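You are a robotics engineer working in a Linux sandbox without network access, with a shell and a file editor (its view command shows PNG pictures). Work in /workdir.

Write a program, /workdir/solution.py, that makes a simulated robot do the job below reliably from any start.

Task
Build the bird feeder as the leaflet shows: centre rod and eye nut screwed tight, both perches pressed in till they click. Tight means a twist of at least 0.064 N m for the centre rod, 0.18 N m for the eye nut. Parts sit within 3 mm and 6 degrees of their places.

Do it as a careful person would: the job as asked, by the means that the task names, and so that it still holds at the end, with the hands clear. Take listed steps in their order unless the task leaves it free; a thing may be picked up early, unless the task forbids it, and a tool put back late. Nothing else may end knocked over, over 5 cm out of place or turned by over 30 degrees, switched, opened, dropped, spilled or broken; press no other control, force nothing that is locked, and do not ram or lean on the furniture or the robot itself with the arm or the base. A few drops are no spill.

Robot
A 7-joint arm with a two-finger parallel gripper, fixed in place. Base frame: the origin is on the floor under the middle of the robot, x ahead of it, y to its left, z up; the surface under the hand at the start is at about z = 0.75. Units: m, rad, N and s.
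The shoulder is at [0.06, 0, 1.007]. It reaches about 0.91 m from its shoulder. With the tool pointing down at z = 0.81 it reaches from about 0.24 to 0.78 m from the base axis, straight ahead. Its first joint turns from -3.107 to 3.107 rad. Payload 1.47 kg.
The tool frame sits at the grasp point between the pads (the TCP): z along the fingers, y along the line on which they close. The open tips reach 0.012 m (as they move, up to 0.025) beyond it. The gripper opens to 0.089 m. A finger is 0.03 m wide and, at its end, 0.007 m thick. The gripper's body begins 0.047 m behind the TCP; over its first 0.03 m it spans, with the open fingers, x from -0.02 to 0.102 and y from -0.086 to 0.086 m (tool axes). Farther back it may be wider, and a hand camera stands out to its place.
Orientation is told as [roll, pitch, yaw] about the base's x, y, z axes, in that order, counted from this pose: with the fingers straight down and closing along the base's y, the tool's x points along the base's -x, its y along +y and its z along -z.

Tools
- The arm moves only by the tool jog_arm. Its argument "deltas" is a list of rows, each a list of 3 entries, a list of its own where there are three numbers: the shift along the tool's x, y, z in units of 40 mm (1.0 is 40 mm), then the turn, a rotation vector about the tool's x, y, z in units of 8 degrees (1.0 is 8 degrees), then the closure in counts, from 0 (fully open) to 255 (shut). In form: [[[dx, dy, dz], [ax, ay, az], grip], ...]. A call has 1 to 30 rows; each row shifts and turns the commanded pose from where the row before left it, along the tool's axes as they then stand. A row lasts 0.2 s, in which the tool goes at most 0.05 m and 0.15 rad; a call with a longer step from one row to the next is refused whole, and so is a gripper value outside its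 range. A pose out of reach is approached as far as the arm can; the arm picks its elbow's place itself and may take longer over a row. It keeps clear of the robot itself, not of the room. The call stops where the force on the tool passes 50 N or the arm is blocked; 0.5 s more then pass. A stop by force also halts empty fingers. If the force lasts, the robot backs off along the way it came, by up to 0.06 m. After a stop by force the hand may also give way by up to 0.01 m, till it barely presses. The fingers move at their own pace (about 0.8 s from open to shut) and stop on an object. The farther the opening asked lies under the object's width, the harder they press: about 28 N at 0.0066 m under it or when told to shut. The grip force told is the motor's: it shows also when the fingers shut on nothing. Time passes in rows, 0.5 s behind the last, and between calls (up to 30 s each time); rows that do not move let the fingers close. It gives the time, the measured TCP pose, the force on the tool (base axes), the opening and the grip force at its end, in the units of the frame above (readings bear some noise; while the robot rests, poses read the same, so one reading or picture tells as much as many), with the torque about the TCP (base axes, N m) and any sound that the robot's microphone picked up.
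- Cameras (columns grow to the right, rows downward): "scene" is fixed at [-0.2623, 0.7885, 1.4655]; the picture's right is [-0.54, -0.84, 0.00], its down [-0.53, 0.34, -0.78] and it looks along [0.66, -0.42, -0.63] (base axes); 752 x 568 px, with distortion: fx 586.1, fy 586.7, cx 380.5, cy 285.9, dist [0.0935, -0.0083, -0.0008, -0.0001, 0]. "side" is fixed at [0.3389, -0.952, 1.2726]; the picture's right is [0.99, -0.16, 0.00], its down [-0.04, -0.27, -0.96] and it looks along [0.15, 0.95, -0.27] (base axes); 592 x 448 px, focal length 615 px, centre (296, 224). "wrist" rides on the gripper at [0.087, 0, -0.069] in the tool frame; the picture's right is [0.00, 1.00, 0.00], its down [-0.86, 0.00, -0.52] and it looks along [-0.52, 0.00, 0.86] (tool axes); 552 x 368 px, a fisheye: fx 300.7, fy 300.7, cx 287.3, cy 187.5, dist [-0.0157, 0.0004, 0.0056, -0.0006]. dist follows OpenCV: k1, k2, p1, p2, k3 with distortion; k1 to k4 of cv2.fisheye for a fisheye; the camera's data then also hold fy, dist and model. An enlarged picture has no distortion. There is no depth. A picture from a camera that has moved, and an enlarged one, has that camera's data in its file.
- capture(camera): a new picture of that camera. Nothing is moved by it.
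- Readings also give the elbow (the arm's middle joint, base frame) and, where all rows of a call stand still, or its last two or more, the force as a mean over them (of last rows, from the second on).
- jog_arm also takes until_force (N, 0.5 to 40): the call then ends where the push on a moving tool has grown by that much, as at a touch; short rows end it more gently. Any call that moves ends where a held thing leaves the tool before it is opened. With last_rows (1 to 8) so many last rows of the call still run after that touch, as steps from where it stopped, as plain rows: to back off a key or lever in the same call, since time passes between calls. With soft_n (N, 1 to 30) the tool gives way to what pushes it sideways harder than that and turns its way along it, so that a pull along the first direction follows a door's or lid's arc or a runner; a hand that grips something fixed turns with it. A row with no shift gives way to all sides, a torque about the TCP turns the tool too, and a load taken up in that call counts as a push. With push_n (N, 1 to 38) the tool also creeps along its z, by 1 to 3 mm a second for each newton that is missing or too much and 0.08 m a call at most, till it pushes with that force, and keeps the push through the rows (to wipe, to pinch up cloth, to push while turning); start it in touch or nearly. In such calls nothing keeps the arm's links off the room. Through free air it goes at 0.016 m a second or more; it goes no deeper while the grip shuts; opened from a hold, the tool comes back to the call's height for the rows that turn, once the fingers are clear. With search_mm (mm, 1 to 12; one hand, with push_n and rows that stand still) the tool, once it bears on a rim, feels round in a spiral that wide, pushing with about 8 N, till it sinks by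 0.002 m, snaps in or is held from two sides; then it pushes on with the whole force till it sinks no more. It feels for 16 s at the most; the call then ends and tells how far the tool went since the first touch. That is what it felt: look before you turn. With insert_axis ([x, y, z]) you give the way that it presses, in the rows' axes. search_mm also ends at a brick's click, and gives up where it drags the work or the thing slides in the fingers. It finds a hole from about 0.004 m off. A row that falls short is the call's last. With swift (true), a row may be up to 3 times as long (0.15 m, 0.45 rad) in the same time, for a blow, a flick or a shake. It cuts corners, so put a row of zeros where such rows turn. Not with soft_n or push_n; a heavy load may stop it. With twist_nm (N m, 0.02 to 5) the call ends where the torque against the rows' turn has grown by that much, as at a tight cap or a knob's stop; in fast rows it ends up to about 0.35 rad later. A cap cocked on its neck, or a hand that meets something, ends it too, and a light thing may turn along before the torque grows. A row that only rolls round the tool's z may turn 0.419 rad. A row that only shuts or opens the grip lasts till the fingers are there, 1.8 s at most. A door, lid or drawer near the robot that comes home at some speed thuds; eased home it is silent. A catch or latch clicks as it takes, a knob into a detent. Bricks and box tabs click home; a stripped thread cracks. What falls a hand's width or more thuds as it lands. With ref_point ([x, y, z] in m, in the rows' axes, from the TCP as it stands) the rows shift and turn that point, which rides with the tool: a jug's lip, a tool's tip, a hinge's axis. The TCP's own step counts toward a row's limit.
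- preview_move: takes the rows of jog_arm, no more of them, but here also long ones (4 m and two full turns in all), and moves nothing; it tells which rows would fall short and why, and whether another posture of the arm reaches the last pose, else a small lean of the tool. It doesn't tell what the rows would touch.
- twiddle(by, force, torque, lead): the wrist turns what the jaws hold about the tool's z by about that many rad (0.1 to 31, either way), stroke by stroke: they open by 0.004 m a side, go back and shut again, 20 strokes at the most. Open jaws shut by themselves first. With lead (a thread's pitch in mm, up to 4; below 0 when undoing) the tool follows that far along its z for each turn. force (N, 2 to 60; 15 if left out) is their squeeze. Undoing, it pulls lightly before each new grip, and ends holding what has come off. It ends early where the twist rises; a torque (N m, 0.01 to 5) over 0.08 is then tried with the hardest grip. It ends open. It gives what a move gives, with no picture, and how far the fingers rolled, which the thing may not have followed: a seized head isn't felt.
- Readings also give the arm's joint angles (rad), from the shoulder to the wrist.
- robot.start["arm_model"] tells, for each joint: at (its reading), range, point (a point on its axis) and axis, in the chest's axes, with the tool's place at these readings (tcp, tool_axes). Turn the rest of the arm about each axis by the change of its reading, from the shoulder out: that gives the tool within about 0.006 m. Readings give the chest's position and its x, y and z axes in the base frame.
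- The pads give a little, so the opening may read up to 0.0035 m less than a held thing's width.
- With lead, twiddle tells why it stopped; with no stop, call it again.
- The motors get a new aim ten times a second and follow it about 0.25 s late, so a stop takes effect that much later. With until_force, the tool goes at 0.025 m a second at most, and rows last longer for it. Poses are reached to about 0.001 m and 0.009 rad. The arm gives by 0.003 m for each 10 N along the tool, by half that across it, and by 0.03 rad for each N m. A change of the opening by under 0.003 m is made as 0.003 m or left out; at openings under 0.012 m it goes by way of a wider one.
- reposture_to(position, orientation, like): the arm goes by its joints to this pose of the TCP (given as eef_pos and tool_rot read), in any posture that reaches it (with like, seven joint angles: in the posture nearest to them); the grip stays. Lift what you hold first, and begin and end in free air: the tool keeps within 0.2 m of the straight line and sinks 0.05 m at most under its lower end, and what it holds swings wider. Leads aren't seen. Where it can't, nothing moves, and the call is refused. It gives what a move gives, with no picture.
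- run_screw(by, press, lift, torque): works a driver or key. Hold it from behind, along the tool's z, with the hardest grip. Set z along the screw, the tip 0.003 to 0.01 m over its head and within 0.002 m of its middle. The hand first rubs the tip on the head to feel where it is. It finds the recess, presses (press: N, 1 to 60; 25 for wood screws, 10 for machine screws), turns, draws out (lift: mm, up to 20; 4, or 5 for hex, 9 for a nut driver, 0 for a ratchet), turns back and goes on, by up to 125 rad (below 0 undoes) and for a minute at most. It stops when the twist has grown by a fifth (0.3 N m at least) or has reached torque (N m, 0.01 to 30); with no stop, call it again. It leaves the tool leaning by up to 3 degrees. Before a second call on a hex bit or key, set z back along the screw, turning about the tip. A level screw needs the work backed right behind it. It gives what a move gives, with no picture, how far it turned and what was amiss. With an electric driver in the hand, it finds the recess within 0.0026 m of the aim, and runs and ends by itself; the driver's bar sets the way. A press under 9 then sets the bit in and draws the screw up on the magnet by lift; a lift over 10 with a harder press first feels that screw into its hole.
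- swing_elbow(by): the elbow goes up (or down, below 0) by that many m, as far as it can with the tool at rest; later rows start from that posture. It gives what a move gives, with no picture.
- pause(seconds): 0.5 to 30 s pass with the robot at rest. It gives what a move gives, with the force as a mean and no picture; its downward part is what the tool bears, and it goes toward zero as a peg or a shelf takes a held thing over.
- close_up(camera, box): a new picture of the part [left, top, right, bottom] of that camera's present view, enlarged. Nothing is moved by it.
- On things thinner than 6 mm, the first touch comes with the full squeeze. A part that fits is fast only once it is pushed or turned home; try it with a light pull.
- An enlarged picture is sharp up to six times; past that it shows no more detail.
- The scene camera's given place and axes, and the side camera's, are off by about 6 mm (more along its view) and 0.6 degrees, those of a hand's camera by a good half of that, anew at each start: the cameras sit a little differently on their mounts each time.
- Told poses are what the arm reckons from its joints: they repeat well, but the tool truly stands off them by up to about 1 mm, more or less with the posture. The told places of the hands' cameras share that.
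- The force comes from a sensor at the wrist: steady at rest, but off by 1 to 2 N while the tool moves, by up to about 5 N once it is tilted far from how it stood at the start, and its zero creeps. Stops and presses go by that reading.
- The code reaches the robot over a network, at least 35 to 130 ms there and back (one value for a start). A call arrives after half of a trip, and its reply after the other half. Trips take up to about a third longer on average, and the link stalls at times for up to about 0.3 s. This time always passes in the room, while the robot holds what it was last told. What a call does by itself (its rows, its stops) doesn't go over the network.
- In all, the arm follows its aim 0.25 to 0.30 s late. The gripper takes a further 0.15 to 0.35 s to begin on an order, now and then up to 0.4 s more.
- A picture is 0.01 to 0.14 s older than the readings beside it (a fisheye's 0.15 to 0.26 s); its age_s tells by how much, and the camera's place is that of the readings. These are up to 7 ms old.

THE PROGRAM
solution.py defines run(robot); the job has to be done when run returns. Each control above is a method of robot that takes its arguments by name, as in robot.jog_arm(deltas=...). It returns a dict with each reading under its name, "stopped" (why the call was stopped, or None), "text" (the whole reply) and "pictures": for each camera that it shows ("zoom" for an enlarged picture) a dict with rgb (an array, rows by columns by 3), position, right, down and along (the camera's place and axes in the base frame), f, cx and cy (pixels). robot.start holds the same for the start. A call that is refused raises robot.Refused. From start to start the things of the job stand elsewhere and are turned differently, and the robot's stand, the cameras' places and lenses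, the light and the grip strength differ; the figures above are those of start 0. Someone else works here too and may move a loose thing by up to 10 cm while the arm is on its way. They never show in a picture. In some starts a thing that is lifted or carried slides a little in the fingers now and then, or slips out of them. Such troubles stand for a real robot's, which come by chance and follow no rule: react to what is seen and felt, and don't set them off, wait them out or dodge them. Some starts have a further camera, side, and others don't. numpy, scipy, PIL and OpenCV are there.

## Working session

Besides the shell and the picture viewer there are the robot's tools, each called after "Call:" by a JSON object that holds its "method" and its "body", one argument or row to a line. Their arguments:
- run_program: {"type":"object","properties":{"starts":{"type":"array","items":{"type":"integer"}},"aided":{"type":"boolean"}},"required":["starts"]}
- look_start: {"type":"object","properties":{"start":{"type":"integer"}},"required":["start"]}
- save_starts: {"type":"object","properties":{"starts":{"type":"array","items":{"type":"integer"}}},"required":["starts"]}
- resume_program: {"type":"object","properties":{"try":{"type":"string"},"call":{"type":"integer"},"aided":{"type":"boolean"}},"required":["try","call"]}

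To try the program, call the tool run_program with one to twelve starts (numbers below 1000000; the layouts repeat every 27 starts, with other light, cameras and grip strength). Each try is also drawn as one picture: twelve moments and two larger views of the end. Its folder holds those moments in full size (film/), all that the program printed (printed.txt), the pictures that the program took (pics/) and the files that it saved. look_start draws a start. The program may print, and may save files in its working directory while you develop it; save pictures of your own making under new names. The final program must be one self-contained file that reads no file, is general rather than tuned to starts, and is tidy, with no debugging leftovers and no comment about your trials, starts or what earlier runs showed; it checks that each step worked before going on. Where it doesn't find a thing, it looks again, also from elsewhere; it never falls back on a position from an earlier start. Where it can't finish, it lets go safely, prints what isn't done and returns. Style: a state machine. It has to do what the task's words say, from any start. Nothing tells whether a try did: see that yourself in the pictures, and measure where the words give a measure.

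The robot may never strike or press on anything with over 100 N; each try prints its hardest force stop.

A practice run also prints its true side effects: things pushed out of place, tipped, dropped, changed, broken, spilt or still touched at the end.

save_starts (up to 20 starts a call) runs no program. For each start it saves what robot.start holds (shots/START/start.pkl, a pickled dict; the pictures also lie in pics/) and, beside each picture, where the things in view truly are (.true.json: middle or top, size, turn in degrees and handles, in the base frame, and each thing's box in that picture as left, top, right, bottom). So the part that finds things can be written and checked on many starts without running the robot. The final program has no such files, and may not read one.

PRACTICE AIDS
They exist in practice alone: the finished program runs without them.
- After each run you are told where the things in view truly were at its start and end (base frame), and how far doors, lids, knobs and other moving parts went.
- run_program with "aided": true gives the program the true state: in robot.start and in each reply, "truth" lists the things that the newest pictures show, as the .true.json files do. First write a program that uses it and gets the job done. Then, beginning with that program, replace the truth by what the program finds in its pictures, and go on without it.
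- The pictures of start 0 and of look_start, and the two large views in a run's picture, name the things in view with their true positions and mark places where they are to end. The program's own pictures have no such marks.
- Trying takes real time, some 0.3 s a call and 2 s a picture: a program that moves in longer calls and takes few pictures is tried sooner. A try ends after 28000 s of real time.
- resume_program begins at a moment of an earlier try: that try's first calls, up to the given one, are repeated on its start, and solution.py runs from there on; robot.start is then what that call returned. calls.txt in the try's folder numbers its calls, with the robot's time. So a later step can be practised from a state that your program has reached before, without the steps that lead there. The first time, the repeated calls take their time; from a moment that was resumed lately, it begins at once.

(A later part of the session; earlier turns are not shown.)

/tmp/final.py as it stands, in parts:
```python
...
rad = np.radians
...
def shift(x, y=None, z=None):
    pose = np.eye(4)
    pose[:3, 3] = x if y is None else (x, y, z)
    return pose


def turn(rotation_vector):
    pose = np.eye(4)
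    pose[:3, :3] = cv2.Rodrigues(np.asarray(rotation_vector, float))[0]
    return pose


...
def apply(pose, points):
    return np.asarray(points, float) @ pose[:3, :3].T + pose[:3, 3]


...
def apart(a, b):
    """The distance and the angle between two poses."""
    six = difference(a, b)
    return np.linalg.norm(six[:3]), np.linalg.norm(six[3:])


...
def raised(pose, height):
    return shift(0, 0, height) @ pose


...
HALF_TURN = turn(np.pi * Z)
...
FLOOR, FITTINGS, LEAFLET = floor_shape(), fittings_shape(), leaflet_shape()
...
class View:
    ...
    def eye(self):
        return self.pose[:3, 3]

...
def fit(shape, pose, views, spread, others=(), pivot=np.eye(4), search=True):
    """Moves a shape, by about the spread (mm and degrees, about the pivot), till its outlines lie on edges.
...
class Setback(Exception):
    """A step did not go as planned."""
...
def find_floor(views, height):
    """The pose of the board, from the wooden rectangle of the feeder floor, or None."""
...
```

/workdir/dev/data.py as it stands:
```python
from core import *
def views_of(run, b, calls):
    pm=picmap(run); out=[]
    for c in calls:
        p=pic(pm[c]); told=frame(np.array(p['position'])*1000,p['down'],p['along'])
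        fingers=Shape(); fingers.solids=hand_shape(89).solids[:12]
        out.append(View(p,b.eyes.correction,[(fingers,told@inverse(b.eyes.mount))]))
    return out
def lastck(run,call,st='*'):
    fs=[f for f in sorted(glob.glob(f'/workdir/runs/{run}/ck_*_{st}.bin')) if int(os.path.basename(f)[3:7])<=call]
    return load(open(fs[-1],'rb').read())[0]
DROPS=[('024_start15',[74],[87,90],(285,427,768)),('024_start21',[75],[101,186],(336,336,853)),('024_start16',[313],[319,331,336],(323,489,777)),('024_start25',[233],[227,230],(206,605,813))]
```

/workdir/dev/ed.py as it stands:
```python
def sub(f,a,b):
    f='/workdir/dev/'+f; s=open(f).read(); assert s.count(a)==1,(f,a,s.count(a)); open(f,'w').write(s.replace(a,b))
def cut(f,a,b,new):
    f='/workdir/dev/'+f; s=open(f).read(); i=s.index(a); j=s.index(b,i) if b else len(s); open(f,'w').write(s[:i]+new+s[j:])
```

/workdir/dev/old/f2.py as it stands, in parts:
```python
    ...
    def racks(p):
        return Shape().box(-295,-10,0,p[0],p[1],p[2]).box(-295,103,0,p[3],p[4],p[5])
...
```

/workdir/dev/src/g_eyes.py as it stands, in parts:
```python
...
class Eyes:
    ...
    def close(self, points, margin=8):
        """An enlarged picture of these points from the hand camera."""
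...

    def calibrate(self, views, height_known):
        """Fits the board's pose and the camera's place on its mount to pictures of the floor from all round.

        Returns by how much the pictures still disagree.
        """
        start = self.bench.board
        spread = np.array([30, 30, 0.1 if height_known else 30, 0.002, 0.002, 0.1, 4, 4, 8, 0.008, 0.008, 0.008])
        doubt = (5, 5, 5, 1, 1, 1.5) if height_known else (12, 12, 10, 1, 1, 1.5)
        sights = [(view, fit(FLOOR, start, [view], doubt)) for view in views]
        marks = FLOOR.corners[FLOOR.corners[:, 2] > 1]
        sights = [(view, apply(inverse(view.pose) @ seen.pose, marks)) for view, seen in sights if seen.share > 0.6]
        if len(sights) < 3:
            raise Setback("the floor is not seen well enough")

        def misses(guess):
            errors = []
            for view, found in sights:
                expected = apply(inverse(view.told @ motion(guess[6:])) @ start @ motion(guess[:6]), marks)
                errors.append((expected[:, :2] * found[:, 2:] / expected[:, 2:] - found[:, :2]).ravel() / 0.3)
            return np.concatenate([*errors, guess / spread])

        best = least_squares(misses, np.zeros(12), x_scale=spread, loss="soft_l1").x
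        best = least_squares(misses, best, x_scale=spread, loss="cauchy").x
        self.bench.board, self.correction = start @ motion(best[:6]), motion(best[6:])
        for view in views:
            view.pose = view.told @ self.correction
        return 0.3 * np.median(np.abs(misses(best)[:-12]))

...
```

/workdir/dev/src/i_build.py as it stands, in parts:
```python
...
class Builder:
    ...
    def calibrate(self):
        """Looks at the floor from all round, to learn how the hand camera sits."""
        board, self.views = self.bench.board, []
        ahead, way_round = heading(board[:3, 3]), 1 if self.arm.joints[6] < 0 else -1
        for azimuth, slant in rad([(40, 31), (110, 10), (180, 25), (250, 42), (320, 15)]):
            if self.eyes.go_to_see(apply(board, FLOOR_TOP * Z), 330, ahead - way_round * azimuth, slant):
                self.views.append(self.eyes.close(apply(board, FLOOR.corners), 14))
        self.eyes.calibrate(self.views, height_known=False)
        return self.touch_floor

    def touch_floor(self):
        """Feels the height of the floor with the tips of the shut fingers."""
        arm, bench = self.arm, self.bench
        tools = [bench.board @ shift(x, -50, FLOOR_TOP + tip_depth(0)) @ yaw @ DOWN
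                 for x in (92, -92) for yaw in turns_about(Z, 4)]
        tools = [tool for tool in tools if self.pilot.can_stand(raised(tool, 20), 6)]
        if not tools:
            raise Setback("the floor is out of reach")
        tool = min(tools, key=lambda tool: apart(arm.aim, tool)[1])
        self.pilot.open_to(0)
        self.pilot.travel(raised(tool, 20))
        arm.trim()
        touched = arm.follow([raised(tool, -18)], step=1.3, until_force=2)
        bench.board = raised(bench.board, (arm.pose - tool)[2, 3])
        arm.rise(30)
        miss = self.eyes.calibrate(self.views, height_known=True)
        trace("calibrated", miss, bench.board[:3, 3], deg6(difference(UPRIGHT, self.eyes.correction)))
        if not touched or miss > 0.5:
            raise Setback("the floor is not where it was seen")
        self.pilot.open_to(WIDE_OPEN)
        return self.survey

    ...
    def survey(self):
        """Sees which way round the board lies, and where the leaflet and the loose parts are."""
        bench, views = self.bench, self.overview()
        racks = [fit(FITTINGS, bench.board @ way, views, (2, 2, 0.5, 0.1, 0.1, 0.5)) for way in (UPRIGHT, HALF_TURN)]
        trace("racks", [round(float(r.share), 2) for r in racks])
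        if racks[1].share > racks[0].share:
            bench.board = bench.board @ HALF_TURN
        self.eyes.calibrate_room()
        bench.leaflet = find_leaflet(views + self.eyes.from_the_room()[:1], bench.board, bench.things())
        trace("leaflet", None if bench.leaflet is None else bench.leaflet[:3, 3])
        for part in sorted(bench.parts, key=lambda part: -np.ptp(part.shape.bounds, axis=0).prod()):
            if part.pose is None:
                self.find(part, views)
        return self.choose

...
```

```bash
cd /workdir/dev; grep -o "^[0-9]* [a-z_]* \|stopped[^|]*" ../runs/032_start2725/replies.txt | grep -B1 stopped | grep -v "^--" | paste - - | grep -v "by as much as was asked\|torque grew\|sank and" | cut -c1-300; grep -n "press" ../runs/032_start2725/trace.txt | cut -c1-150; awk '$1>=569 && $1<=573 || $1>=617 && $1<=619' ../runs/032_start2725/replies.txt | cut -c1-230; grep -n "^ *\(down\|felt\|stage\|set\) " ../runs/032_start2725/trace.txt | grep stopped | cut -c1-150
```

```text
794 jog_arm 	stopped in row 2: the force on the tool passed its limit at 50 N (the readings are from after the stop); the commanded pose is now the measured one
265:    [565] t=896 press first perch
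266:    press 12 0.06 [ 0.73  0.3  -0.07 -0.16  0.27  0.23] [ 0.6 -0.7  0.6] False
268:    press 20 0.06 [ 0.59  0.16 -0.07  0.18  0.38  0.12] [-0.1 -0.5  1.4] True
289:    [612] t=963 press second perch
291:    press 12 -0.85 [-0.99 -0.44  0.54  0.02  0.33 -0.43] [ 0.3 -0.8  1.4] True
569 jog_arm {} 2 clock: 903.0 | eef_pos: [0.4629, 0.4478, 0.8397] | tool_rot: [0.005, -0.002, -2.368] | wrist_force: [0.5, -0.2, 0.1] | mean force: [0.44, -0.25, 0.21] | moment: [0.01, 0.09, 0.02] | finger_gap: 0.0 | grip_force: 2
570 jog_arm {'until_force': 12} 20 clock: 907.7 | eef_pos: [0.4636, 0.4484, 0.8218] | tool_rot: [0.004, 0.003, -2.368] | wrist_force: [0.6, -0.7, 0.6] | moment: [0.02, 0.06, 0.02] | finger_gap: 0.0 | grip_force: 22.7 | joint angle
571 jog_arm {'until_force': 20} 11 clock: 910.5 | eef_pos: [0.4634, 0.4484, 0.8218] | tool_rot: [-0.002, 0.005, -2.366] | wrist_force: [-0.1, -0.5, 1.4] | moment: [0.01, 0.1, 0.02] | finger_gap: 0.0 | grip_force: 22.4 | joint angl
572 jog_arm {} 5 clock: 912.2 | eef_pos: [0.4629, 0.4476, 0.8514] | tool_rot: [0.0, 0.005, -2.368] | wrist_force: [0.3, -0.2, 0.0] | moment: [-0.01, 0.06, 0.01] | finger_gap: 0.0 | grip_force: 23.2 | joint angles: [0.853, 0.555, -
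573 jog_arm {} 1 clock: 914.2 | eef_pos: [0.4631, 0.4478, 0.8512] | tool_rot: [-0.003, 0.0, -2.367] | wrist_force: [0.3, -0.1, 0.1] | mean force: [0.34, -0.34, 0.03] | moment: [-0.01, 0.07, 0.0] | finger_gap: 0.0888 | grip_force: 
617 jog_arm {'until_force': 12} 20 clock: 975.0 | eef_pos: [0.3342, 0.3229, 0.8193] | tool_rot: [0.003, 0.353, -2.356] | wrist_force: [0.3, -0.8, 1.4] | moment: [-0.03, 0.17, 0.07] | finger_gap: 0.0 | grip_force: 21.9 | joint angl
618 jog_arm {} 5 clock: 976.6 | eef_pos: [0.3349, 0.3229, 0.8492] | tool_rot: [0.0, 0.347, -2.36] | wrist_force: [0.5, -0.2, 0.3] | moment: [-0.02, 0.1, 0.05] | finger_gap: 0.0 | grip_force: 22.3 | joint angles: [0.883, -0.108, -0
619 jog_arm {} 1 clock: 978.5 | eef_pos: [0.3349, 0.3229, 0.849] | tool_rot: [0.0, 0.346, -2.36] | wrist_force: [0.5, -0.1, 0.1] | mean force: [0.49, -0.01, 0.15] | moment: [-0.03, 0.09, 0.04] | finger_gap: 0.0888 | grip_force: 0.
57:    down 3.81 [ 0.82 -0.81  3.81 -0.05  0.18 -0.12] [-0.4  0.3 -0.7] 36.00 stopped in row 10: t
58:    felt -1.84 [ 1.09  0.59 -1.84 -0.31  0.07 -1.56] [-0.58 -0.65  7.18] 36.00 stopped in row 3: it
146:    down 0.24 [ 0.04  0.48  0.24  0.06  0.13 -0.14] [ 0.  -0.4  0.9] 2.60 stopped in row 15: t
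329:    set 0.00 [-0.33 -0.01  0.   -0.12 -0.01  0.09] [ 0.2 -0.2  0. ] 32.70 stopped in row 18: t
```

```bash
cd /workdir/dev; awk '$1>=773 && $1<=812' ../runs/032_start2725/replies.txt | sed 's/| joint angles.*elbow[^|]*//; s/| chest.*//; s/jog_arm//; s/eef_pos/p/; s/tool_rot/r/; s/wrist_force/f/; s/| mean force[^|]*//; s/finger_//; s/| grip_force[^|]*//' | cut -c1-190; tail -32 ../runs/032_start2725/trace.txt | head -14 | cut -c1-260; grep -c "passed its limit" ../runs/0{24,25,26,27,29,30,32}*/replies.txt | grep -v ":0"
```

```text
773  {'twist_nm': 0.10300000000000001} 16 clock: 1270.8 | p: [0.4021, 0.3882, 0.9445] | r: [-0.004, 0.0, 2.725] | f: [-1.7, 0.5, 0.2] | moment: [-0.06, 0.0, -0.05] | gap: 0.0059 | joints all
774  {} 2 clock: 1272.0 | p: [0.4022, 0.3883, 0.9445] | r: [-0.005, -0.002, 2.626] | f: [-1.5, 1.5, -0.1] | moment: [-0.11, -0.09, 0.1] | gap: 0.0059 | joints allow a turn about the tool's z
775  {} 1 clock: 1272.8 | p: [0.4022, 0.3882, 0.9445] | r: [-0.005, -0.002, 2.625] | f: [-1.4, 1.6, -0.2] | moment: [-0.12, -0.04, 0.09] | gap: 0.0059 | joints allow a turn about the tool's 
776  {} 2 clock: 1273.9 | p: [0.4022, 0.3884, 0.9445] | r: [-0.003, -0.002, 2.529] | f: [-1.1, 1.5, 0.1] | moment: [0.08, 0.09, 0.1] | gap: 0.0059 | joints allow a turn about the tool's z of
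777  {} 1 clock: 1274.8 | p: [0.4022, 0.3883, 0.9445] | r: [-0.003, -0.002, 2.527] | f: [-1.1, 1.4, 0.1] | moment: [0.08, 0.1, 0.09] | gap: 0.0059 | joints allow a turn about the tool's z of
778  {} 2 clock: 1275.8 | p: [0.4023, 0.3884, 0.9445] | r: [-0.004, -0.002, 2.428] | f: [-1.2, 1.9, 0.0] | moment: [0.07, 0.08, 0.11] | gap: 0.0059 | joints allow a turn about the tool's z o
779  {} 1 clock: 1276.7 | p: [0.4023, 0.3883, 0.9445] | r: [-0.004, -0.002, 2.428] | f: [-1.3, 1.9, 0.2] | moment: [0.05, 0.08, 0.1] | gap: 0.0059 | joints allow a turn about the tool's z of
780  {} 2 clock: 1277.7 | p: [0.4023, 0.3885, 0.9445] | r: [-0.002, -0.002, 2.33] | f: [-0.8, 1.8, -0.2] | moment: [0.04, 0.1, 0.13] | gap: 0.0059 | joints allow a turn about the tool's z of
781  {} 1 clock: 1278.5 | p: [0.4023, 0.3884, 0.9445] | r: [-0.001, -0.002, 2.327] | f: [-1.0, 1.8, -0.1] | moment: [0.05, 0.08, 0.13] | gap: 0.0059 | joints allow a turn about the tool's z 
782  {} 2 clock: 1279.6 | p: [0.4023, 0.3885, 0.9445] | r: [-0.002, -0.002, 2.232] | f: [-0.4, 1.6, -0.3] | moment: [0.06, 0.14, 0.14] | gap: 0.0059 | joints allow a turn about the tool's z 
783  {} 1 clock: 1280.5 | p: [0.4022, 0.3885, 0.9445] | r: [-0.002, -0.002, 2.231] | f: [-0.8, 1.8, -0.2] | moment: [0.04, 0.09, 0.13] | gap: 0.0059 | joints allow a turn about the tool's z 
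784  {} 2 clock: 1281.5 | p: [0.4023, 0.3885, 0.9445] | r: [-0.002, -0.002, 2.131] | f: [-0.9, 2.0, -0.1] | moment: [0.02, 0.06, 0.16] | gap: 0.0059 | joints allow a turn about the tool's z 
785  {} 1 clock: 1282.4 | p: [0.4023, 0.3885, 0.9445] | r: [-0.002, -0.004, 2.131] | f: [-1.1, 1.8, -0.1] | moment: [0.06, 0.04, 0.14] | gap: 0.0059 | joints allow a turn about the tool's z 
786  {} 2 clock: 1283.4 | p: [0.4023, 0.3885, 0.9445] | r: [-0.002, -0.004, 2.034] | f: [-1.2, 1.8, -0.1] | moment: [0.06, 0.03, 0.17] | gap: 0.0059 | joints allow a turn about the tool's z 
787  {} 1 clock: 1284.3 | p: [0.4024, 0.3885, 0.9445] | r: [-0.002, -0.004, 2.034] | f: [-1.1, 1.7, -0.2] | moment: [0.16, 0.11, 0.17] | gap: 0.0059 | joints allow a turn about the tool's z 
788  {} 2 clock: 1285.3 | p: [0.4024, 0.3885, 0.9445] | r: [-0.002, -0.003, 1.932] | f: [-1.0, 1.7, -0.2] | moment: [0.11, 0.08, 0.18] | gap: 0.0059 | joints allow a turn about the tool's z 
789  {} 1 clock: 1286.2 | p: [0.4024, 0.3884, 0.9445] | r: [-0.002, -0.005, 1.932] | f: [-1.3, 1.9, -0.3] | moment: [0.09, 0.04, 0.17] | gap: 0.0059 | joints allow a turn about the tool's z 
790  {} 2 clock: 1287.2 | p: [0.4025, 0.3885, 0.9445] | r: [-0.002, -0.005, 1.834] | f: [-0.8, 1.8, 0.0] | moment: [0.09, 0.1, 0.19] | gap: 0.0059 | joints allow a turn about the tool's z of
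791  {} 1 clock: 1288.0 | p: [0.4025, 0.3884, 0.9445] | r: [-0.002, -0.005, 1.833] | f: [-1.1, 1.8, 0.4] | moment: [0.08, 0.08, 0.18] | gap: 0.0059 | joints allow a turn about the tool's z o
792  {} 2 clock: 1289.1 | p: [0.4025, 0.3885, 0.9445] | r: [-0.002, -0.005, 1.73] | f: [-0.8, 1.9, 0.1] | moment: [0.04, 0.08, 0.23] | gap: 0.0059 | joints allow a turn about the tool's z of
793  {} 1 clock: 1289.9 | p: [0.4025, 0.3884, 0.9445] | r: [0.0, -0.005, 1.73] | f: [-0.8, 1.8, -0.1] | moment: [0.05, 0.1, 0.21] | gap: 0.0059 | joints allow a turn about the tool's z of: [
794  {} 2 clock: 1290.9 | p: [0.4022, 0.3878, 0.944] | r: [-0.002, -0.002, 1.71] | f: [-0.6, -0.2, -0.1] | moment: [-0.02, 0.21, -0.07] | gap: 0.0059 | joints allow a turn about the tool's z
795  {} 1 clock: 1292.5 | p: [0.4022, 0.3879, 0.944] | r: [-0.002, -0.002, 1.712] | f: [-0.6, -1.5, 0.0] | moment: [-0.01, 0.17, -0.04] | gap: 0.0059 | joints allow a turn about the tool's z
796  {} 1 clock: 1295.3 | p: [0.403, 0.3885, 0.9443] | r: [-0.002, -0.002, 1.714] | f: [0.2, -0.8, -0.2] | moment: [0.1, 0.06, 0.01] | gap: 0.0439 | joints allow a turn about the tool's z of
797  {} 8 clock: 1297.5 | p: [0.4026, 0.3881, 0.9444] | r: [-0.002, 0.005, -1.424] | f: [0.2, -1.0, -0.1] | moment: [0.11, 0.05, 0.0] | gap: 0.0439 | joints allow a turn about the tool's z o
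798  {} 1 clock: 1299.2 | p: [0.4025, 0.3882, 0.9444] | r: [-0.002, 0.005, -1.427] | f: [-0.1, -0.9, 0.0] | moment: [0.07, 0.03, -0.01] | gap: 0.0059 | joints allow a turn about the tool's z
799  {'twist_nm': 0.10300000000000001} 12 clock: 1300.1 | p: [0.4026, 0.3883, 0.9444] | r: [0.0, 0.005, -1.475] | f: [0.0, -0.4, -0.3] | moment: [0.06, 0.06, -0.06] | gap: 0.0059 | joints al
800  {} 2 clock: 1301.3 | p: [0.4027, 0.3883, 0.9444] | r: [0.0, 0.006, -1.572] | f: [0.7, -0.7, 0.0] | moment: [0.06, 0.07, 0.11] | gap: 0.0059 | joints allow a turn about the tool's z of: 
801  {} 1 clock: 1302.1 | p: [0.4027, 0.3883, 0.9444] | r: [0.0, 0.006, -1.572] | f: [0.5, -0.6, 0.1] | moment: [0.04, 0.06, 0.06] | gap: 0.0059 | joints allow a turn about the tool's z of: 
802  {} 2 clock: 1303.2 | p: [0.4027, 0.3883, 0.9444] | r: [0.0, 0.005, -1.67] | f: [0.4, -0.8, -0.1] | moment: [0.05, 0.04, 0.13] | gap: 0.0059 | joints allow a turn about the tool's z of: 
803  {} 1 clock: 1304.0 | p: [0.4027, 0.3883, 0.9444] | r: [0.0, 0.005, -1.672] | f: [0.2, -0.9, -0.1] | moment: [0.07, 0.03, 0.07] | gap: 0.0059 | joints allow a turn about the tool's z of:
804  {} 2 clock: 1305.0 | p: [0.4028, 0.3883, 0.9444] | r: [0.0, 0.005, -1.766] | f: [0.3, -0.8, -0.3] | moment: [0.08, 0.04, 0.19] | gap: 0.0059 | joints allow a turn about the tool's z of:
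805  {} 1 clock: 1305.9 | p: [0.4028, 0.3883, 0.9444] | r: [0.0, 0.005, -1.771] | f: [0.4, -0.8, -0.2] | moment: [0.07, 0.08, 0.09] | gap: 0.0059 | joints allow a turn about the tool's z of:
806  {} 2 clock: 1307.0 | p: [0.4029, 0.3883, 0.9444] | r: [0.0, 0.005, -1.871] | f: [0.2, -0.8, -0.3] | moment: [0.1, 0.03, 0.14] | gap: 0.0059 | joints allow a turn about the tool's z of: 
807  {} 1 clock: 1307.8 | p: [0.4029, 0.3883, 0.9444] | r: [0.0, 0.005, -1.873] | f: [0.3, -0.7, -0.3] | moment: [0.08, 0.04, 0.08] | gap: 0.0059 | joints allow a turn about the tool's z of:
808  {} 2 clock: 1308.9 | p: [0.403, 0.3882, 0.9444] | r: [0.0, 0.005, -1.97] | f: [0.5, -0.5, 0.1] | moment: [0.02, 0.05, 0.15] | gap: 0.0059 | joints allow a turn about the tool's z of: [3
809  {} 1 clock: 1309.7 | p: [0.403, 0.3882, 0.9444] | r: [0.0, 0.005, -1.972] | f: [0.6, -0.7, -0.2] | moment: [0.04, 0.08, 0.09] | gap: 0.0059 | joints allow a turn about the tool's z of: 
810  {} 2 clock: 1310.8 | p: [0.403, 0.3882, 0.9444] | r: [0.0, 0.005, -2.07] | f: [0.9, -1.0, 0.1] | moment: [0.07, 0.09, 0.17] | gap: 0.0059 | joints allow a turn about the tool's z of: [3
811  {} 1 clock: 1311.6 | p: [0.403, 0.3882, 0.9444] | r: [0.0, 0.005, -2.074] | f: [0.5, -1.0, 0.0] | moment: [0.07, 0.06, 0.1] | gap: 0.0059 | joints allow a turn about the tool's z of: [3
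812  {} 2 clock: 1312.7 | p: [0.4031, 0.3882, 0.9444] | r: [0.0, 0.005, -2.167] | f: [0.5, -0.8, -0.1] | moment: [0.04, 0.02, 0.23] | gap: 0.0059 | joints allow a turn about the tool's z of:
    stroke 1 1.466 [0.06, 0.08, 0.03] -2.91 [-0.37 -0.14 -2.91  0.21  0.03  8.2 ] [-0.6  1.7 -0.2] 5.90 
    stroke 2 1.471 [0.1, 0.03, 0.0] -2.41 [-0.34 -0.29 -2.41  0.1  -0.1   8.32] [-0.3  0.3 -0.3] 5.90 
    stroke 12 1.25 [-0.06, 0.0, -0.05] -6.21 [-0.32 -0.67 -6.21  0.34 -0.06 21.61] [-1.7  0.5  0.2] 5.90 stopped in row 16: t
    [773] t=1271 tighten eye nut
    NOTE not tight yet -0.01 [(9, 8), (9, 8), (10, 9), (12, 12), (13, 12), (15, 13), (16, 16), (17, 16), (18, 17), (22, 20), (-8, -5)]
    [795] t=1292 screw eye nut
    stroke 13 -0.805 [0.06, 0.06, -0.06] -6.31 [  0.25  -0.32  -6.31   0.57  -0.28 140.98] [ 0.  -0.4 -0.3] 5.90 stopped in row 2: th
    [799] t=1300 tighten eye nut
    twist -0.01 [(10, 5), (12, 6), (18, 8), (13, 7), (14, 8), (16, 9), (22, 11), (18, 10), (17, 12), (24, 15), (26, 16), (25, 22), (25, 17), (26, 17), (28, 18), (29, 25)]
    [831] t=1331 release eye nut
    [834] t=1335 check eye nut
    floor 0.95 163.77 [ 0.32 -1.09  0.03  0.01  0.01  0.44]
    check 3 0.70 302.61 [-1.14 -0.18  1.26  0.16 -0.15 -0.15] 
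    [841] t=1347 choose eye nut
../runs/026_start2/replies.txt:3
../runs/032_start2725/replies.txt:1
```

```bash
cd /workdir/dev; grep -o "^[0-9]* \|passed its limit at [0-9]* N" ../runs/026_start2/replies.txt | grep -B1 passed | paste -s; n=$(grep "passed its limit" ../runs/026_start2/replies.txt | head -1 | cut -d' ' -f1); awk -v n=$n '$1>=n-6 && $1<=n+14' ../runs/026_start2/replies.txt | sed 's/| joint angles.*elbow[^|]*//; s/| chest.*//; s/jog_arm//; s/eef_pos/p/; s/tool_rot/r/; s/wrist_force/f/; s/| mean force[^|]*//; s/finger_//; s/| grip_force.*//' | cut -c1-190; grep -A14 "tighten eye" ../runs/026_start2/trace.txt | cut -c1-200 | head -30;  grep -h "^ *twist" ../runs/0{27,29,32}*/trace.txt | awk 'length>110' | cut -c1-230
```

```text
685 	passed its limit at 50 N	--	739 	passed its limit at 50 N	--	766 	passed its limit at 50 N
679  {} 1 clock: 1259.9 | p: [0.1387, 0.5116, 0.9182] | r: [-0.005, -0.153, -2.913] | f: [0.3, -2.0, 0.8] | moment: [0.29, 0.0, -0.06] | gap: 0.0884 
680 close_up {'camera': 'wrist', 'box': [206, 110, 364, 269]} 0 3.29 times; it has an f, cx and cy of its own
681  {} 22 clock: 1270.4 | p: [0.0796, 0.4875, 0.8747] | r: [0.0, -0.002, -0.262] | f: [0.1, -2.0, 1.4] | moment: [0.3, 0.01, -0.03] | gap: 0.0 
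682  {} 2 clock: 1271.6 | p: [0.08, 0.4869, 0.8168] | r: [0.0, 0.0, -0.263] | f: [0.1, -2.1, 1.5] | moment: [0.31, 0.01, -0.01] | gap: 0.0 
683  {} 2 clock: 1272.6 | p: [0.0797, 0.4871, 0.8172] | r: [0.002, 0.0, -0.262] | f: [0.0, -1.8, 1.3] | moment: [0.26, -0.01, -0.02] | gap: 0.0 
684  {'until_force': 3} 24 clock: 1277.2 | p: [0.08, 0.4889, 0.7919] | r: [0.0, 0.0, -0.262] | f: [0.0, -3.2, 4.9] | moment: [0.24, -0.02, -0.05] | gap: 0.0 
685  {'push_n': 5} 30 clock: 1282.2 | p: [0.1199, 0.4773, 0.7919] | r: [-0.002, 0.0, -0.263] | f: [0.2, -2.7, 2.7] | moment: [0.25, 0.0, -0.02] | gap: 0.0 
686  {} 5 clock: 1283.9 | p: [0.1192, 0.4784, 0.8226] | r: [0.002, 0.0, -0.263] | f: [0.0, -1.9, 1.1] | moment: [0.28, 0.0, -0.01] | gap: 0.0 
687  {} 25 clock: 1289.7 | p: [0.0946, 0.4787, 0.9375] | r: [0.002, 0.372, -2.478] | f: [-0.4, -2.1, 1.8] | moment: [0.23, 0.02, 0.05] | gap: 0.0888 
688  {} 1 clock: 1290.5 | p: [0.0944, 0.4787, 0.9375] | r: [0.0, 0.372, -2.476] | f: [-0.4, -1.9, 1.5] | moment: [0.2, 0.0, 0.05] | gap: 0.0888 
689 close_up {'camera': 'wrist', 'box': [208, 105, 369, 264]} 0 3.25 times; it has an f, cx and cy of its own
690  {} 16 clock: 1294.4 | p: [0.0643, 0.5478, 0.9209] | r: [-0.002, -0.12, -1.08] | f: [0.0, -2.1, 1.1] | moment: [0.32, 0.01, -0.01] | gap: 0.0888 
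691  {} 1 clock: 1295.2 | p: [0.066, 0.5472, 0.9204] | r: [0.007, -0.11, -1.082] | f: [-0.1, -2.1, 1.2] | moment: [0.33, -0.01, 0.01] | gap: 0.0888 
692  {} 1 clock: 1296.1 | p: [0.066, 0.5472, 0.9204] | r: [0.007, -0.11, -1.082] | f: [-0.1, -2.1, 1.2] | moment: [0.32, -0.01, 0.01] | gap: 0.0888 
693 close_up {'camera': 'wrist', 'box': [208, 116, 367, 268]} 0 3.30 times; it has an f, cx and cy of its own
694  {} 27 clock: 1302.2 | p: [0.1806, 0.4945, 0.918] | r: [-0.005, -0.15, -3.0] | f: [0.1, -1.9, 0.9] | moment: [0.27, -0.02, -0.06] | gap: 0.0888 
695  {} 1 clock: 1303.0 | p: [0.1806, 0.4944, 0.918] | r: [-0.007, -0.15, -2.999] | f: [0.0, -2.0, 1.0] | moment: [0.28, -0.03, -0.06] | gap: 0.0888 
696 close_up {'camera': 'wrist', 'box': [206, 110, 367, 271]} 0 3.25 times; it has an f, cx and cy of its own
697  {} 1 clock: 1307.7 | p: [0.1806, 0.4945, 0.918] | r: [-0.007, -0.15, -2.999] | f: [0.1, -1.9, 0.9] | moment: [0.27, -0.01, -0.05] | gap: 0.0888 
698  {} 5 clock: 1309.4 | p: [0.1805, 0.4948, 0.9476] | r: [-0.007, -0.148, -3.0] | f: [0.3, -2.0, 0.8] | moment: [0.29, 0.04, -0.06] | gap: 0.0888 
699  {} 11 clock: 1312.3 | p: [0.0548, 0.4884, 0.9363] | r: [0.0, 0.377, -2.393] | f: [-0.1, -1.8, 1.8] | moment: [0.18, 0.06, 0.06] | gap: 0.0888 
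    twist -0.01 [(10, 7), (11, 9), (10, 9), (13, 12), (15, 14), (18, 14), (16, 16), (17, 14), (21, 18), (22, 19), (23, 20), (27, 21), (25, 23), (27, 23), (30, 25)]
    twist 0.02 [(10, 7), (10, 8), (12, 9), (15, 13), (17, 14), (17, 15), (19, 15), (19, 20), (21, 20), (24, 23), (22, 20), (24, 22), (26, 23), (28, 25)]
    twist -0.04 [(10, 9), (12, 9), (13, 10), (15, 12), (15, 12), (16, 13), (15, 15), (21, 19), (22, 19), (23, 20), (24, 25)]
    twist -0.03 [(12, 8), (12, 8), (13, 10), (16, 11), (11, 14), (19, 15), (18, 17), (22, 18), (22, 22), (21, 21), (24, 20), (23, 21), (26, 21), (27, 22), (29, 24)]
    twist -0.04 [(6, 3), (8, 5), (10, 6), (9, 5), (12, 7), (15, 7), (13, 8), (15, 9), (15, 10), (17, 11), (18, 11), (19, 12), (20, 12), (19, 13), (25, 14), (24, 15), (28, 17), (28, 18), (27, 17), (31, 18), (30, 20), (31, 23), (32,
    twist -0.02 [(10, 9), (11, 10), (12, 11), (12, 11), (15, 13), (16, 14), (18, 16), (18, 20), (21, 22), (21, 23), (24, 21), (25, 23), (27, 24)]
    twist 0.02 [(11, 8), (13, 9), (16, 10), (17, 13), (18, 14), (17, 16), (22, 18), (20, 20), (24, 19), (26, 21), (28, 24)]
    twist -0.01 [(8, 5), (11, 9), (13, 9), (10, 11), (15, 12), (15, 12), (17, 14), (20, 16), (20, 19), (21, 20), (24, 22), (25, 22), (26, 25)]
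    twist -0.01 [(9, 6), (12, 7), (11, 9), (15, 11), (14, 13), (12, 13), (20, 14), (21, 17), (20, 18), (24, 19), (26, 20), (27, 24)]
    twist 0.02 [(9, 5), (11, 8), (11, 8), (14, 11), (9, 11), (9, 12), (19, 16), (19, 18), (22, 22), (23, 20), (25, 21), (26, 20), (29, 26)]
    twist -0.02 [(7, 6), (9, 7), (13, 11), (12, 10), (9, 7), (13, 12), (18, 14), (12, 15), (19, 16), (24, 17), (24, 21), (9, 8), (14, 9), (15, 9), (17, 10), (17, 10), (17, 10), (19, 11), (22, 13), (22, 14), (21, 13), (21, 13), (24
    twist -0.02 [(10, 7), (7, 10), (13, 9), (16, 10), (12, 12), (18, 13), (17, 16), (22, 18), (23, 19), (21, 21), (26, 23), (28, 24)]
    twist 0.00 [(12, 10), (14, 12), (12, 13), (15, 15), (17, 17), (22, 18), (23, 20), (22, 21), (22, 22), (27, 21), (28, 26)]
    twist -0.01 [(10, 8), (14, 9), (10, 7), (17, 15), (11, 14), (20, 16), (21, 18), (25, 20), (24, 22), (15, 8), (16, 11), (17, 10), (17, 12), (18, 13), (18, 11), (20, 12), (18, 11), (22, 16), (21, 12), (25, 15), (23, 14), (24, 16
    twist 0.01 [(9, 5), (9, 5), (10, 6), (10, 6), (12, 7), (13, 7), (14, 8), (12, 7), (15, 10), (18, 11), (16, 9), (18, 11), (18, 12), (19, 12), (23, 15), (24, 17), (26, 17), (25, 17), (27, 18), (29, 20), (28, 19), (30, 20), (30, 
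    twist -0.00 [(13, 9), (14, 11), (15, 13), (17, 13), (18, 15), (21, 17), (21, 17), (23, 21), (25, 21), (25, 23), (27, 24)]
    twist 0.02 [(7, 8), (12, 9), (14, 9), (16, 12), (16, 13), (16, 15), (15, 15), (20, 17), (23, 18), (23, 21), (25, 23), (28, 27)]
    twist 0.04 [(11, 8), (12, 12), (13, 12), (15, 15), (16, 14), (18, 16), (20, 18), (20, 18), (22, 20), (23, 21), (26, 23), (26, 24)]
    twist -0.01 [(13, 11), (14, 12), (9, 12), (18, 13), (19, 14), (18, 15), (21, 17), (21, 21), (21, 21), (26, 20), (26, 21), (25, 21), (26, 22), (29, 25)]
    twist -0.02 [(6, 4), (7, 6), (10, 9), (8, 9), (12, 10), (15, 13), (16, 13), (15, 15), (19, 17), (21, 20), (22, 23), (25, 22), (25, 23), (26, 23), (28, 25)]
    twist -0.01 [(10, 5), (12, 6), (18, 8), (13, 7), (14, 8), (16, 9), (22, 11), (18, 10), (17, 12), (24, 15), (26, 16), (25, 22), (25, 17), (26, 17), (28, 18), (29, 25)]
```

```bash
cd /workdir/runs; for r in 02[2-9]_* 03[02]_*; do [ -f $r/trace.txt ] && grep -A12 "tighten eye" $r/trace.txt | grep -q "SETBACK\|NOTE not tight" && { echo $r; grep -A12 "tighten eye" $r/trace.txt | cut -c1-250 | head -14; }; done | head -70
```

```text
026_start25
    [778] t=1231 tighten eye nut
    twist -0.04 [(7, 5), (9, 7), (8, 6), (10, 8), (9, 7), (12, 9), (12, 11), (13, 10), (13, 10), (17, 11), (16, 11), (20, 13), (20, 13), (18, 12), (18, 10), (20, 13), (18, 12), (19, 17), (24, 14), (22, 13), (23, 16), (28, 19), (27, 20), (28, 20), (30
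    [833] t=1285 release eye nut
    [835] t=1288 check eye nut
    floor 0.68 124.00 [ 0.12  1.48 -0.   -0.   -0.   -0.28]
    check 3 0.70 265.85 [1.35 1.22 4.32 1.73 0.14 1.23] TRUE [-0.2  7.3 -0.8] tilt 3/0
    check 4 0.68 456.81 [ 1.41  1.21  4.42  1.74 -0.06  1.26] TRUE [-0.2  7.3 -0.8] tilt 3/0
    check 5 0.68 575.70 [ 1.45  1.2   4.45  1.68 -0.46  1.22] TRUE [-0.2  7.3 -0.8] tilt 3/0
    check 6 0.67 734.47 [ 1.46  1.17  4.53  1.64 -1.15  1.24] TRUE [-0.2  7.3 -0.8] tilt 3/0
    SETBACK it does not sit in its place
    [861] t=1343 recover eye nut
    [863] t=1346 locate eye nut
    seen at 0.69 0.78 [ 0.5   0.26 -0.03  0.38 -0.94 -0.11]
--
032_start2725
    [773] t=1271 tighten eye nut
    NOTE not tight yet -0.01 [(9, 8), (9, 8), (10, 9), (12, 12), (13, 12), (15, 13), (16, 16), (17, 16), (18, 17), (22, 20), (-8, -5)]
    [795] t=1292 screw eye nut
    stroke 13 -0.805 [0.06, 0.06, -0.06] -6.31 [  0.25  -0.32  -6.31   0.57  -0.28 140.98] [ 0.  -0.4 -0.3] 5.90 stopped in row 2: th
    [799] t=1300 tighten eye nut
    twist -0.01 [(10, 5), (12, 6), (18, 8), (13, 7), (14, 8), (16, 9), (22, 11), (18, 10), (17, 12), (24, 15), (26, 16), (25, 22), (25, 17), (26, 17), (28, 18), (29, 25)]
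    [831] t=1331 release eye nut
    [834] t=1335 check eye nut
    floor 0.95 163.77 [ 0.32 -1.09  0.03  0.01  0.01  0.44]
    check 3 0.70 302.61 [-1.14 -0.18  1.26  0.16 -0.15 -0.15] 
    [841] t=1347 choose eye nut
    [841] t=1347 inspect eye nut
    floor 0.90 306.01 [ 0.09 -0.17 -0.07  0.01  0.01  0.01]
    inspect centre rod 0.00 0.00
```

```bash
cd /workdir/runs; grep -A1 "tighten eye" 026_start25/trace.txt | head -2 | cut -c200-500;  awk '$1>=818 && $1<=836' 026_start25/replies.txt | sed 's/| joint angles.*elbow[^|]*//; s/| chest.*//; s/jog_arm//; s/eef_pos/p/; s/tool_rot/r/; s/wrist_force/f/; s/| mean force[^|]*//; s/finger_//; s/| grip_force.*//' | cut -c1-160; tail -5 026_start25/printed.txt | cut -c1-300; sed -n '/def fittings_shape/,/^def /p' ../dev/src/b_shapes.py
```

```text
2, 13), (23, 16), (28, 19), (27, 20), (28, 20), (30, 21), (32, 24)]
818  {} 8 clock: 1270.3 | p: [0.4034, 0.389, 0.9443] | r: [0.0, -0.002, -2.374] | f: [-0.8, -0.3, 0.0] | moment: [0.02, -0.09, 0.02] | gap: 0.0439 
819  {} 1 clock: 1271.7 | p: [0.4032, 0.3891, 0.9469] | r: [0.0, 0.0, -2.37] | f: [-0.9, -0.5, 3.8] | moment: [-0.03, -0.1, 0.12] | gap: 0.006 
820  {} 2 clock: 1272.7 | p: [0.4032, 0.3893, 0.9469] | r: [0.004, 0.002, -2.466] | f: [-0.7, -0.7, 3.5] | moment: [-0.12, -0.05, 0.26] | gap: 0.006 
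821  {} 1 clock: 1273.7 | p: [0.4032, 0.3893, 0.9469] | r: [0.003, 0.002, -2.47] | f: [-0.8, -0.5, 3.2] | moment: [-0.12, -0.07, 0.17] | gap: 0.006 
822  {} 2 clock: 1274.7 | p: [0.4031, 0.3894, 0.9469] | r: [0.005, 0.002, -2.562] | f: [-1.7, -1.3, 3.0] | moment: [-0.13, -0.13, 0.27] | gap: 0.006 
823  {} 1 clock: 1275.5 | p: [0.4031, 0.3894, 0.9469] | r: [0.005, 0.002, -2.566] | f: [-1.5, -1.1, 2.8] | moment: [-0.13, -0.11, 0.2] | gap: 0.006 
824  {} 2 clock: 1276.5 | p: [0.4032, 0.3895, 0.9469] | r: [0.005, 0.002, -2.662] | f: [-1.4, -0.8, 3.3] | moment: [-0.17, -0.33, 0.32] | gap: 0.006 
825  {} 1 clock: 1277.3 | p: [0.4032, 0.3895, 0.9469] | r: [0.005, 0.002, -2.665] | f: [-1.4, -0.5, 3.2] | moment: [-0.18, -0.31, 0.23] | gap: 0.006 
826  {} 2 clock: 1278.3 | p: [0.4032, 0.3896, 0.9469] | r: [0.005, 0.004, -2.763] | f: [-1.1, -0.9, 3.4] | moment: [-0.35, -0.19, 0.31] | gap: 0.006 
827  {} 1 clock: 1279.2 | p: [0.4032, 0.3896, 0.9469] | r: [0.003, 0.002, -2.765] | f: [-1.1, -0.6, 3.0] | moment: [-0.37, -0.17, 0.24] | gap: 0.006 
828  {} 2 clock: 1280.2 | p: [0.4033, 0.3896, 0.9469] | r: [0.007, 0.003, -2.864] | f: [-0.9, -0.7, 3.3] | moment: [-0.41, -0.15, 0.32] | gap: 0.0064 
829  {} 1 clock: 1281.0 | p: [0.4034, 0.3896, 0.9468] | r: [0.007, 0.003, -2.866] | f: [-1.0, -0.5, 3.2] | moment: [-0.41, -0.16, 0.24] | gap: 0.0064 
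830  {} 2 clock: 1282.0 | p: [0.4033, 0.3896, 0.9468] | r: [0.009, 0.005, -2.958] | f: [-1.0, -0.5, 3.3] | moment: [-0.42, -0.25, 0.34] | gap: 0.0064 
831  {} 1 clock: 1282.8 | p: [0.4034, 0.3896, 0.9468] | r: [0.007, 0.005, -2.962] | f: [-0.8, -0.3, 3.2] | moment: [-0.4, -0.22, 0.25] | gap: 0.0064 
832  {} 2 clock: 1283.8 | p: [0.4033, 0.3898, 0.9468] | r: [0.011, 0.009, -3.056] | f: [-0.7, -0.5, 3.3] | moment: [-0.46, -0.18, 0.36] | gap: 0.0064 
833  {} 1 clock: 1284.7 | p: [0.4034, 0.3898, 0.9468] | r: [0.01, 0.007, -3.06] | f: [-0.9, -0.4, 3.2] | moment: [-0.45, -0.2, 0.28] | gap: 0.0064 
834  {} 1 clock: 1286.0 | p: [0.4033, 0.3901, 0.9466] | r: [-0.002, 0.004, -3.068] | f: [-0.6, 0.8, 2.5] | moment: [-0.01, -0.06, 0.04] | gap: 0.0097 
835  {} 5 clock: 1287.6 | p: [0.4029, 0.3896, 0.9748] | r: [0.0, 0.002, -3.068] | f: [-0.7, 0.2, -0.4] | moment: [-0.03, -0.07, 0.03] | gap: 0.0099 
836  {} 27 clock: 1294.7 | p: [0.3429, 0.3864, 1.0399] | r: [0.002, -0.244, 0.077] | f: [-0.5, 0.1, -0.2] | moment: [-0.02, -0.05, 0.03] | gap: 0.0099 
Stopped at the eye nut: it does not come to its place.
Not done: eye nut.
def fittings_shape():
    """The racks, rests, pegs and fences on the board, and the clips on the floor."""
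    shape = Shape().box(-295, -10, 0, 106, 75, 15.3).box(-295, 103, 0, 122, 58, 13.5).box(300, -115, 0, 138, 58, 11)
    shape.box(-175, 40, 0, 5, 5, 8, drawn=False).box(-175, -105, 0, 5, 5, 15, drawn=False)
    for side in SIDES:
        shape.loop(rectangle(-295 + side * 40, -10, 15.3, 12.9, 60.8))
        shape.loop(rectangle(-295, 103 + side * 20, 13.5, 109.5, 4))
        shape.loop(rectangle(300, -115 + side * 20, 11, 126, 7))
        shape.box(side * 127, 0, 0, 11.6, 113.6, 8.3).box(0, side * 102, 0, 144, 11.6, 8.3)
        for other in SIDES:
            shape.box(side * 50, other * 84.2, FLOOR_TOP, 5.5, 15.9, 14)
            shape.box(310 + side * 50, -27 + other * 18, 0, 6, 17, 14, drawn=False)
    return shape


def leaflet_shape():
```

```bash
cd /workdir/dev; cat > e.py <<'EOF'
from ed import *
f='src/g_eyes.py'
sub(f, '''    def calibrate(self, views, height_known):
''', '''    def floor_in(self, view):
        """The floor as one picture shows it; it is looked for anew if it is not plainly about where it was."""
        board, doubt = self.bench.board, (8, 8, 10, 1, 1, 1.5)
        seen = fit(FLOOR, board, [view], doubt)
        found = None if seen.share > 0.85 else find_floor([view], board[2, 3])
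        if found is None:
            return seen
        return fit(FLOOR, min(found, found @ HALF_TURN, key=lambda pose: apart(pose, board)[1]), [view], doubt)

    def calibrate(self, views, height_known):
''')
sub(f, '''        doubt = (5, 5, 5, 1, 1, 1.5) if height_known else (12, 12, 10, 1, 1, 1.5)
        sights = [(view, fit(FLOOR, start, [view], doubt)) for view in views]
''', '''        sights = [(view, self.floor_in(view)) for view in views]
        trace("shares", [round(float(seen.share), 2) for _, seen in sights])
''')
sub(f, "if seen.share > 0.6]", "if seen.share > 0.75]")
f='src/i_build.py'
sub(f, "miss > 0.5:", "miss > 0.28:")
sub(f, '''        if racks[1].share > racks[0].share:
''', '''        if abs(racks[1].share - racks[0].share) < 0.05:
            raise Setback("the racks are not to be made out")
        if racks[1].share > racks[0].share:
''')
sub(f, "self.eyes.close(apply(board, FLOOR.corners), 14))", "self.eyes.close(apply(board, FLOOR.corners), 20))")
EOF
PYTHONPATH=. python3 e.py; cat > t39.py <<'EOF'
from data import *
rng=np.random.default_rng(1); LOG=[]
def trace(*a): LOG.append(a)
import core; core.trace=trace
for d in sorted(sum([glob.glob(f'/workdir/runs/{r}*') for r in sys.argv[1:]],[])):
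    run=os.path.basename(d); B0=lastck(run,0 if glob.glob(d+'/ck_0000_calibrate.bin') else 12,'calibrate').bench.board
    good=lastck(run,30,'survey').bench.board; out=[]
    for off in (0,30):
        b=lastck(run,22,'touch_floor'); b.eyes.correction=np.eye(4)
        for v in b.views: v.pose=v.told
        a=rng.uniform(0,7); b.bench.board=shift(off*np.cos(a),off*np.sin(a),0)@B0@turn(Z*rad(off/10)); LOG.clear(); t=time.time()
        try:
            m=b.eyes.calibrate(b.views,False); b.bench.board=raised(b.bench.board,good[2,3]-b.bench.board[2,3]); m=b.eyes.calibrate(b.views,True)
            out.append(f"{min(LOG[0][1])} {min(LOG[1][1])} miss {m:.2f} d{apart(good,b.bench.board)[0]:.1f} {time.time()-t:.0f}s")
        except Setback as e: out.append(f'FAIL {LOG}')
    print(run,f'first off {apart(B0,good)[0]:.0f}',' | '.join(out),flush=True)
EOF
export OMP_NUM_THREADS=1 OPENBLAS_NUM_THREADS=1; (timeout 570 python3 t39.py 032 030 > /tmp/r1.txt 2>&1 & timeout 570 python3 t39.py 029 027 > /tmp/r2.txt 2>&1; wait); cat /tmp/r1.txt /tmp/r2.txt | cut -c1-220
```

```text
030_start1080 first off 8 0.96 0.96 miss 0.08 d0.0 0s | 0.96 0.96 miss 0.08 d0.0 2s
030_start1081 first off 9 0.95 0.95 miss 0.11 d0.0 1s | 0.95 0.95 miss 0.11 d0.0 2s
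030_start1094 first off 14 0.95 0.95 miss 0.08 d0.0 1s | 0.95 0.95 miss 0.08 d0.0 2s
030_start1097 first off 14 0.93 0.93 miss 0.07 d0.0 1s | 0.93 0.93 miss 0.07 d0.0 2s
030_start1098 first off 8 0.91 0.91 miss 0.09 d0.0 0s | 0.91 0.91 miss 0.09 d0.0 2s
030_start1099 first off 2 0.96 0.96 miss 0.06 d0.0 0s | 0.96 0.96 miss 0.06 d0.0 2s
030_start1100 first off 7 0.96 0.96 miss 0.08 d0.0 1s | 0.96 0.96 miss 0.08 d0.0 2s
030_start1104 first off 1 0.94 0.94 miss 0.08 d0.0 0s | FAIL [('shares', [0.31, 0.29, 0.29, 0.96, 0.33])]
032_start2702 first off 10 0.94 0.94 miss 0.08 d0.0 1s | 0.94 0.94 miss 0.08 d0.0 2s
032_start2704 first off 9 0.97 0.97 miss 0.15 d0.1 0s | 0.97 0.97 miss 0.15 d0.1 2s
032_start2706 first off 14 0.97 0.97 miss 0.06 d0.0 1s | 0.97 0.97 miss 0.06 d0.0 2s
032_start2709 first off 6 0.97 0.97 miss 0.11 d0.0 0s | 0.97 0.97 miss 0.11 d0.0 2s
032_start2715 first off 12 0.96 0.96 miss 0.13 d0.0 1s | 0.96 0.96 miss 0.13 d0.0 2s
032_start2722 first off 11 0.96 0.96 miss 0.05 d11.4 2s | 0.96 0.96 miss 0.05 d11.4 1s
032_start2723 first off 14 0.96 0.96 miss 0.07 d0.0 1s | 0.96 0.96 miss 0.07 d0.0 2s
032_start2725 first off 5 0.96 0.96 miss 0.07 d0.0 0s | 0.96 0.96 miss 0.07 d0.0 2s
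027_start1 first off 8 0.97 0.97 miss 0.14 d0.0 0s | 0.97 0.97 miss 0.15 d0.0 2s
027_start2 first off 10 0.96 0.96 miss 0.12 d0.0 0s | 0.96 0.96 miss 0.12 d0.0 2s
027_start21 first off 3 0.97 0.97 miss 0.08 d0.0 0s | 0.97 0.97 miss 0.08 d0.0 2s
027_start22 first off 4 0.96 0.96 miss 0.06 d0.0 0s | 0.96 0.96 miss 0.06 d0.0 2s
027_start23 first off 22 0.96 0.96 miss 0.09 d0.0 1s | 0.96 0.96 miss 0.09 d0.0 2s
Traceback (most recent call last):
  File "/workdir/dev/t39.py", line 7, in <module>
    good=lastck(run,30,'survey').bench.board; out=[]
         ~~~~~~^^^^^^^^^^^^^^^^^
  File "/workdir/dev/data.py", line 11, in lastck
    return load(open(fs[-1],'rb').read())[0]
                     ~~^^^^
IndexError: list index out of range
```

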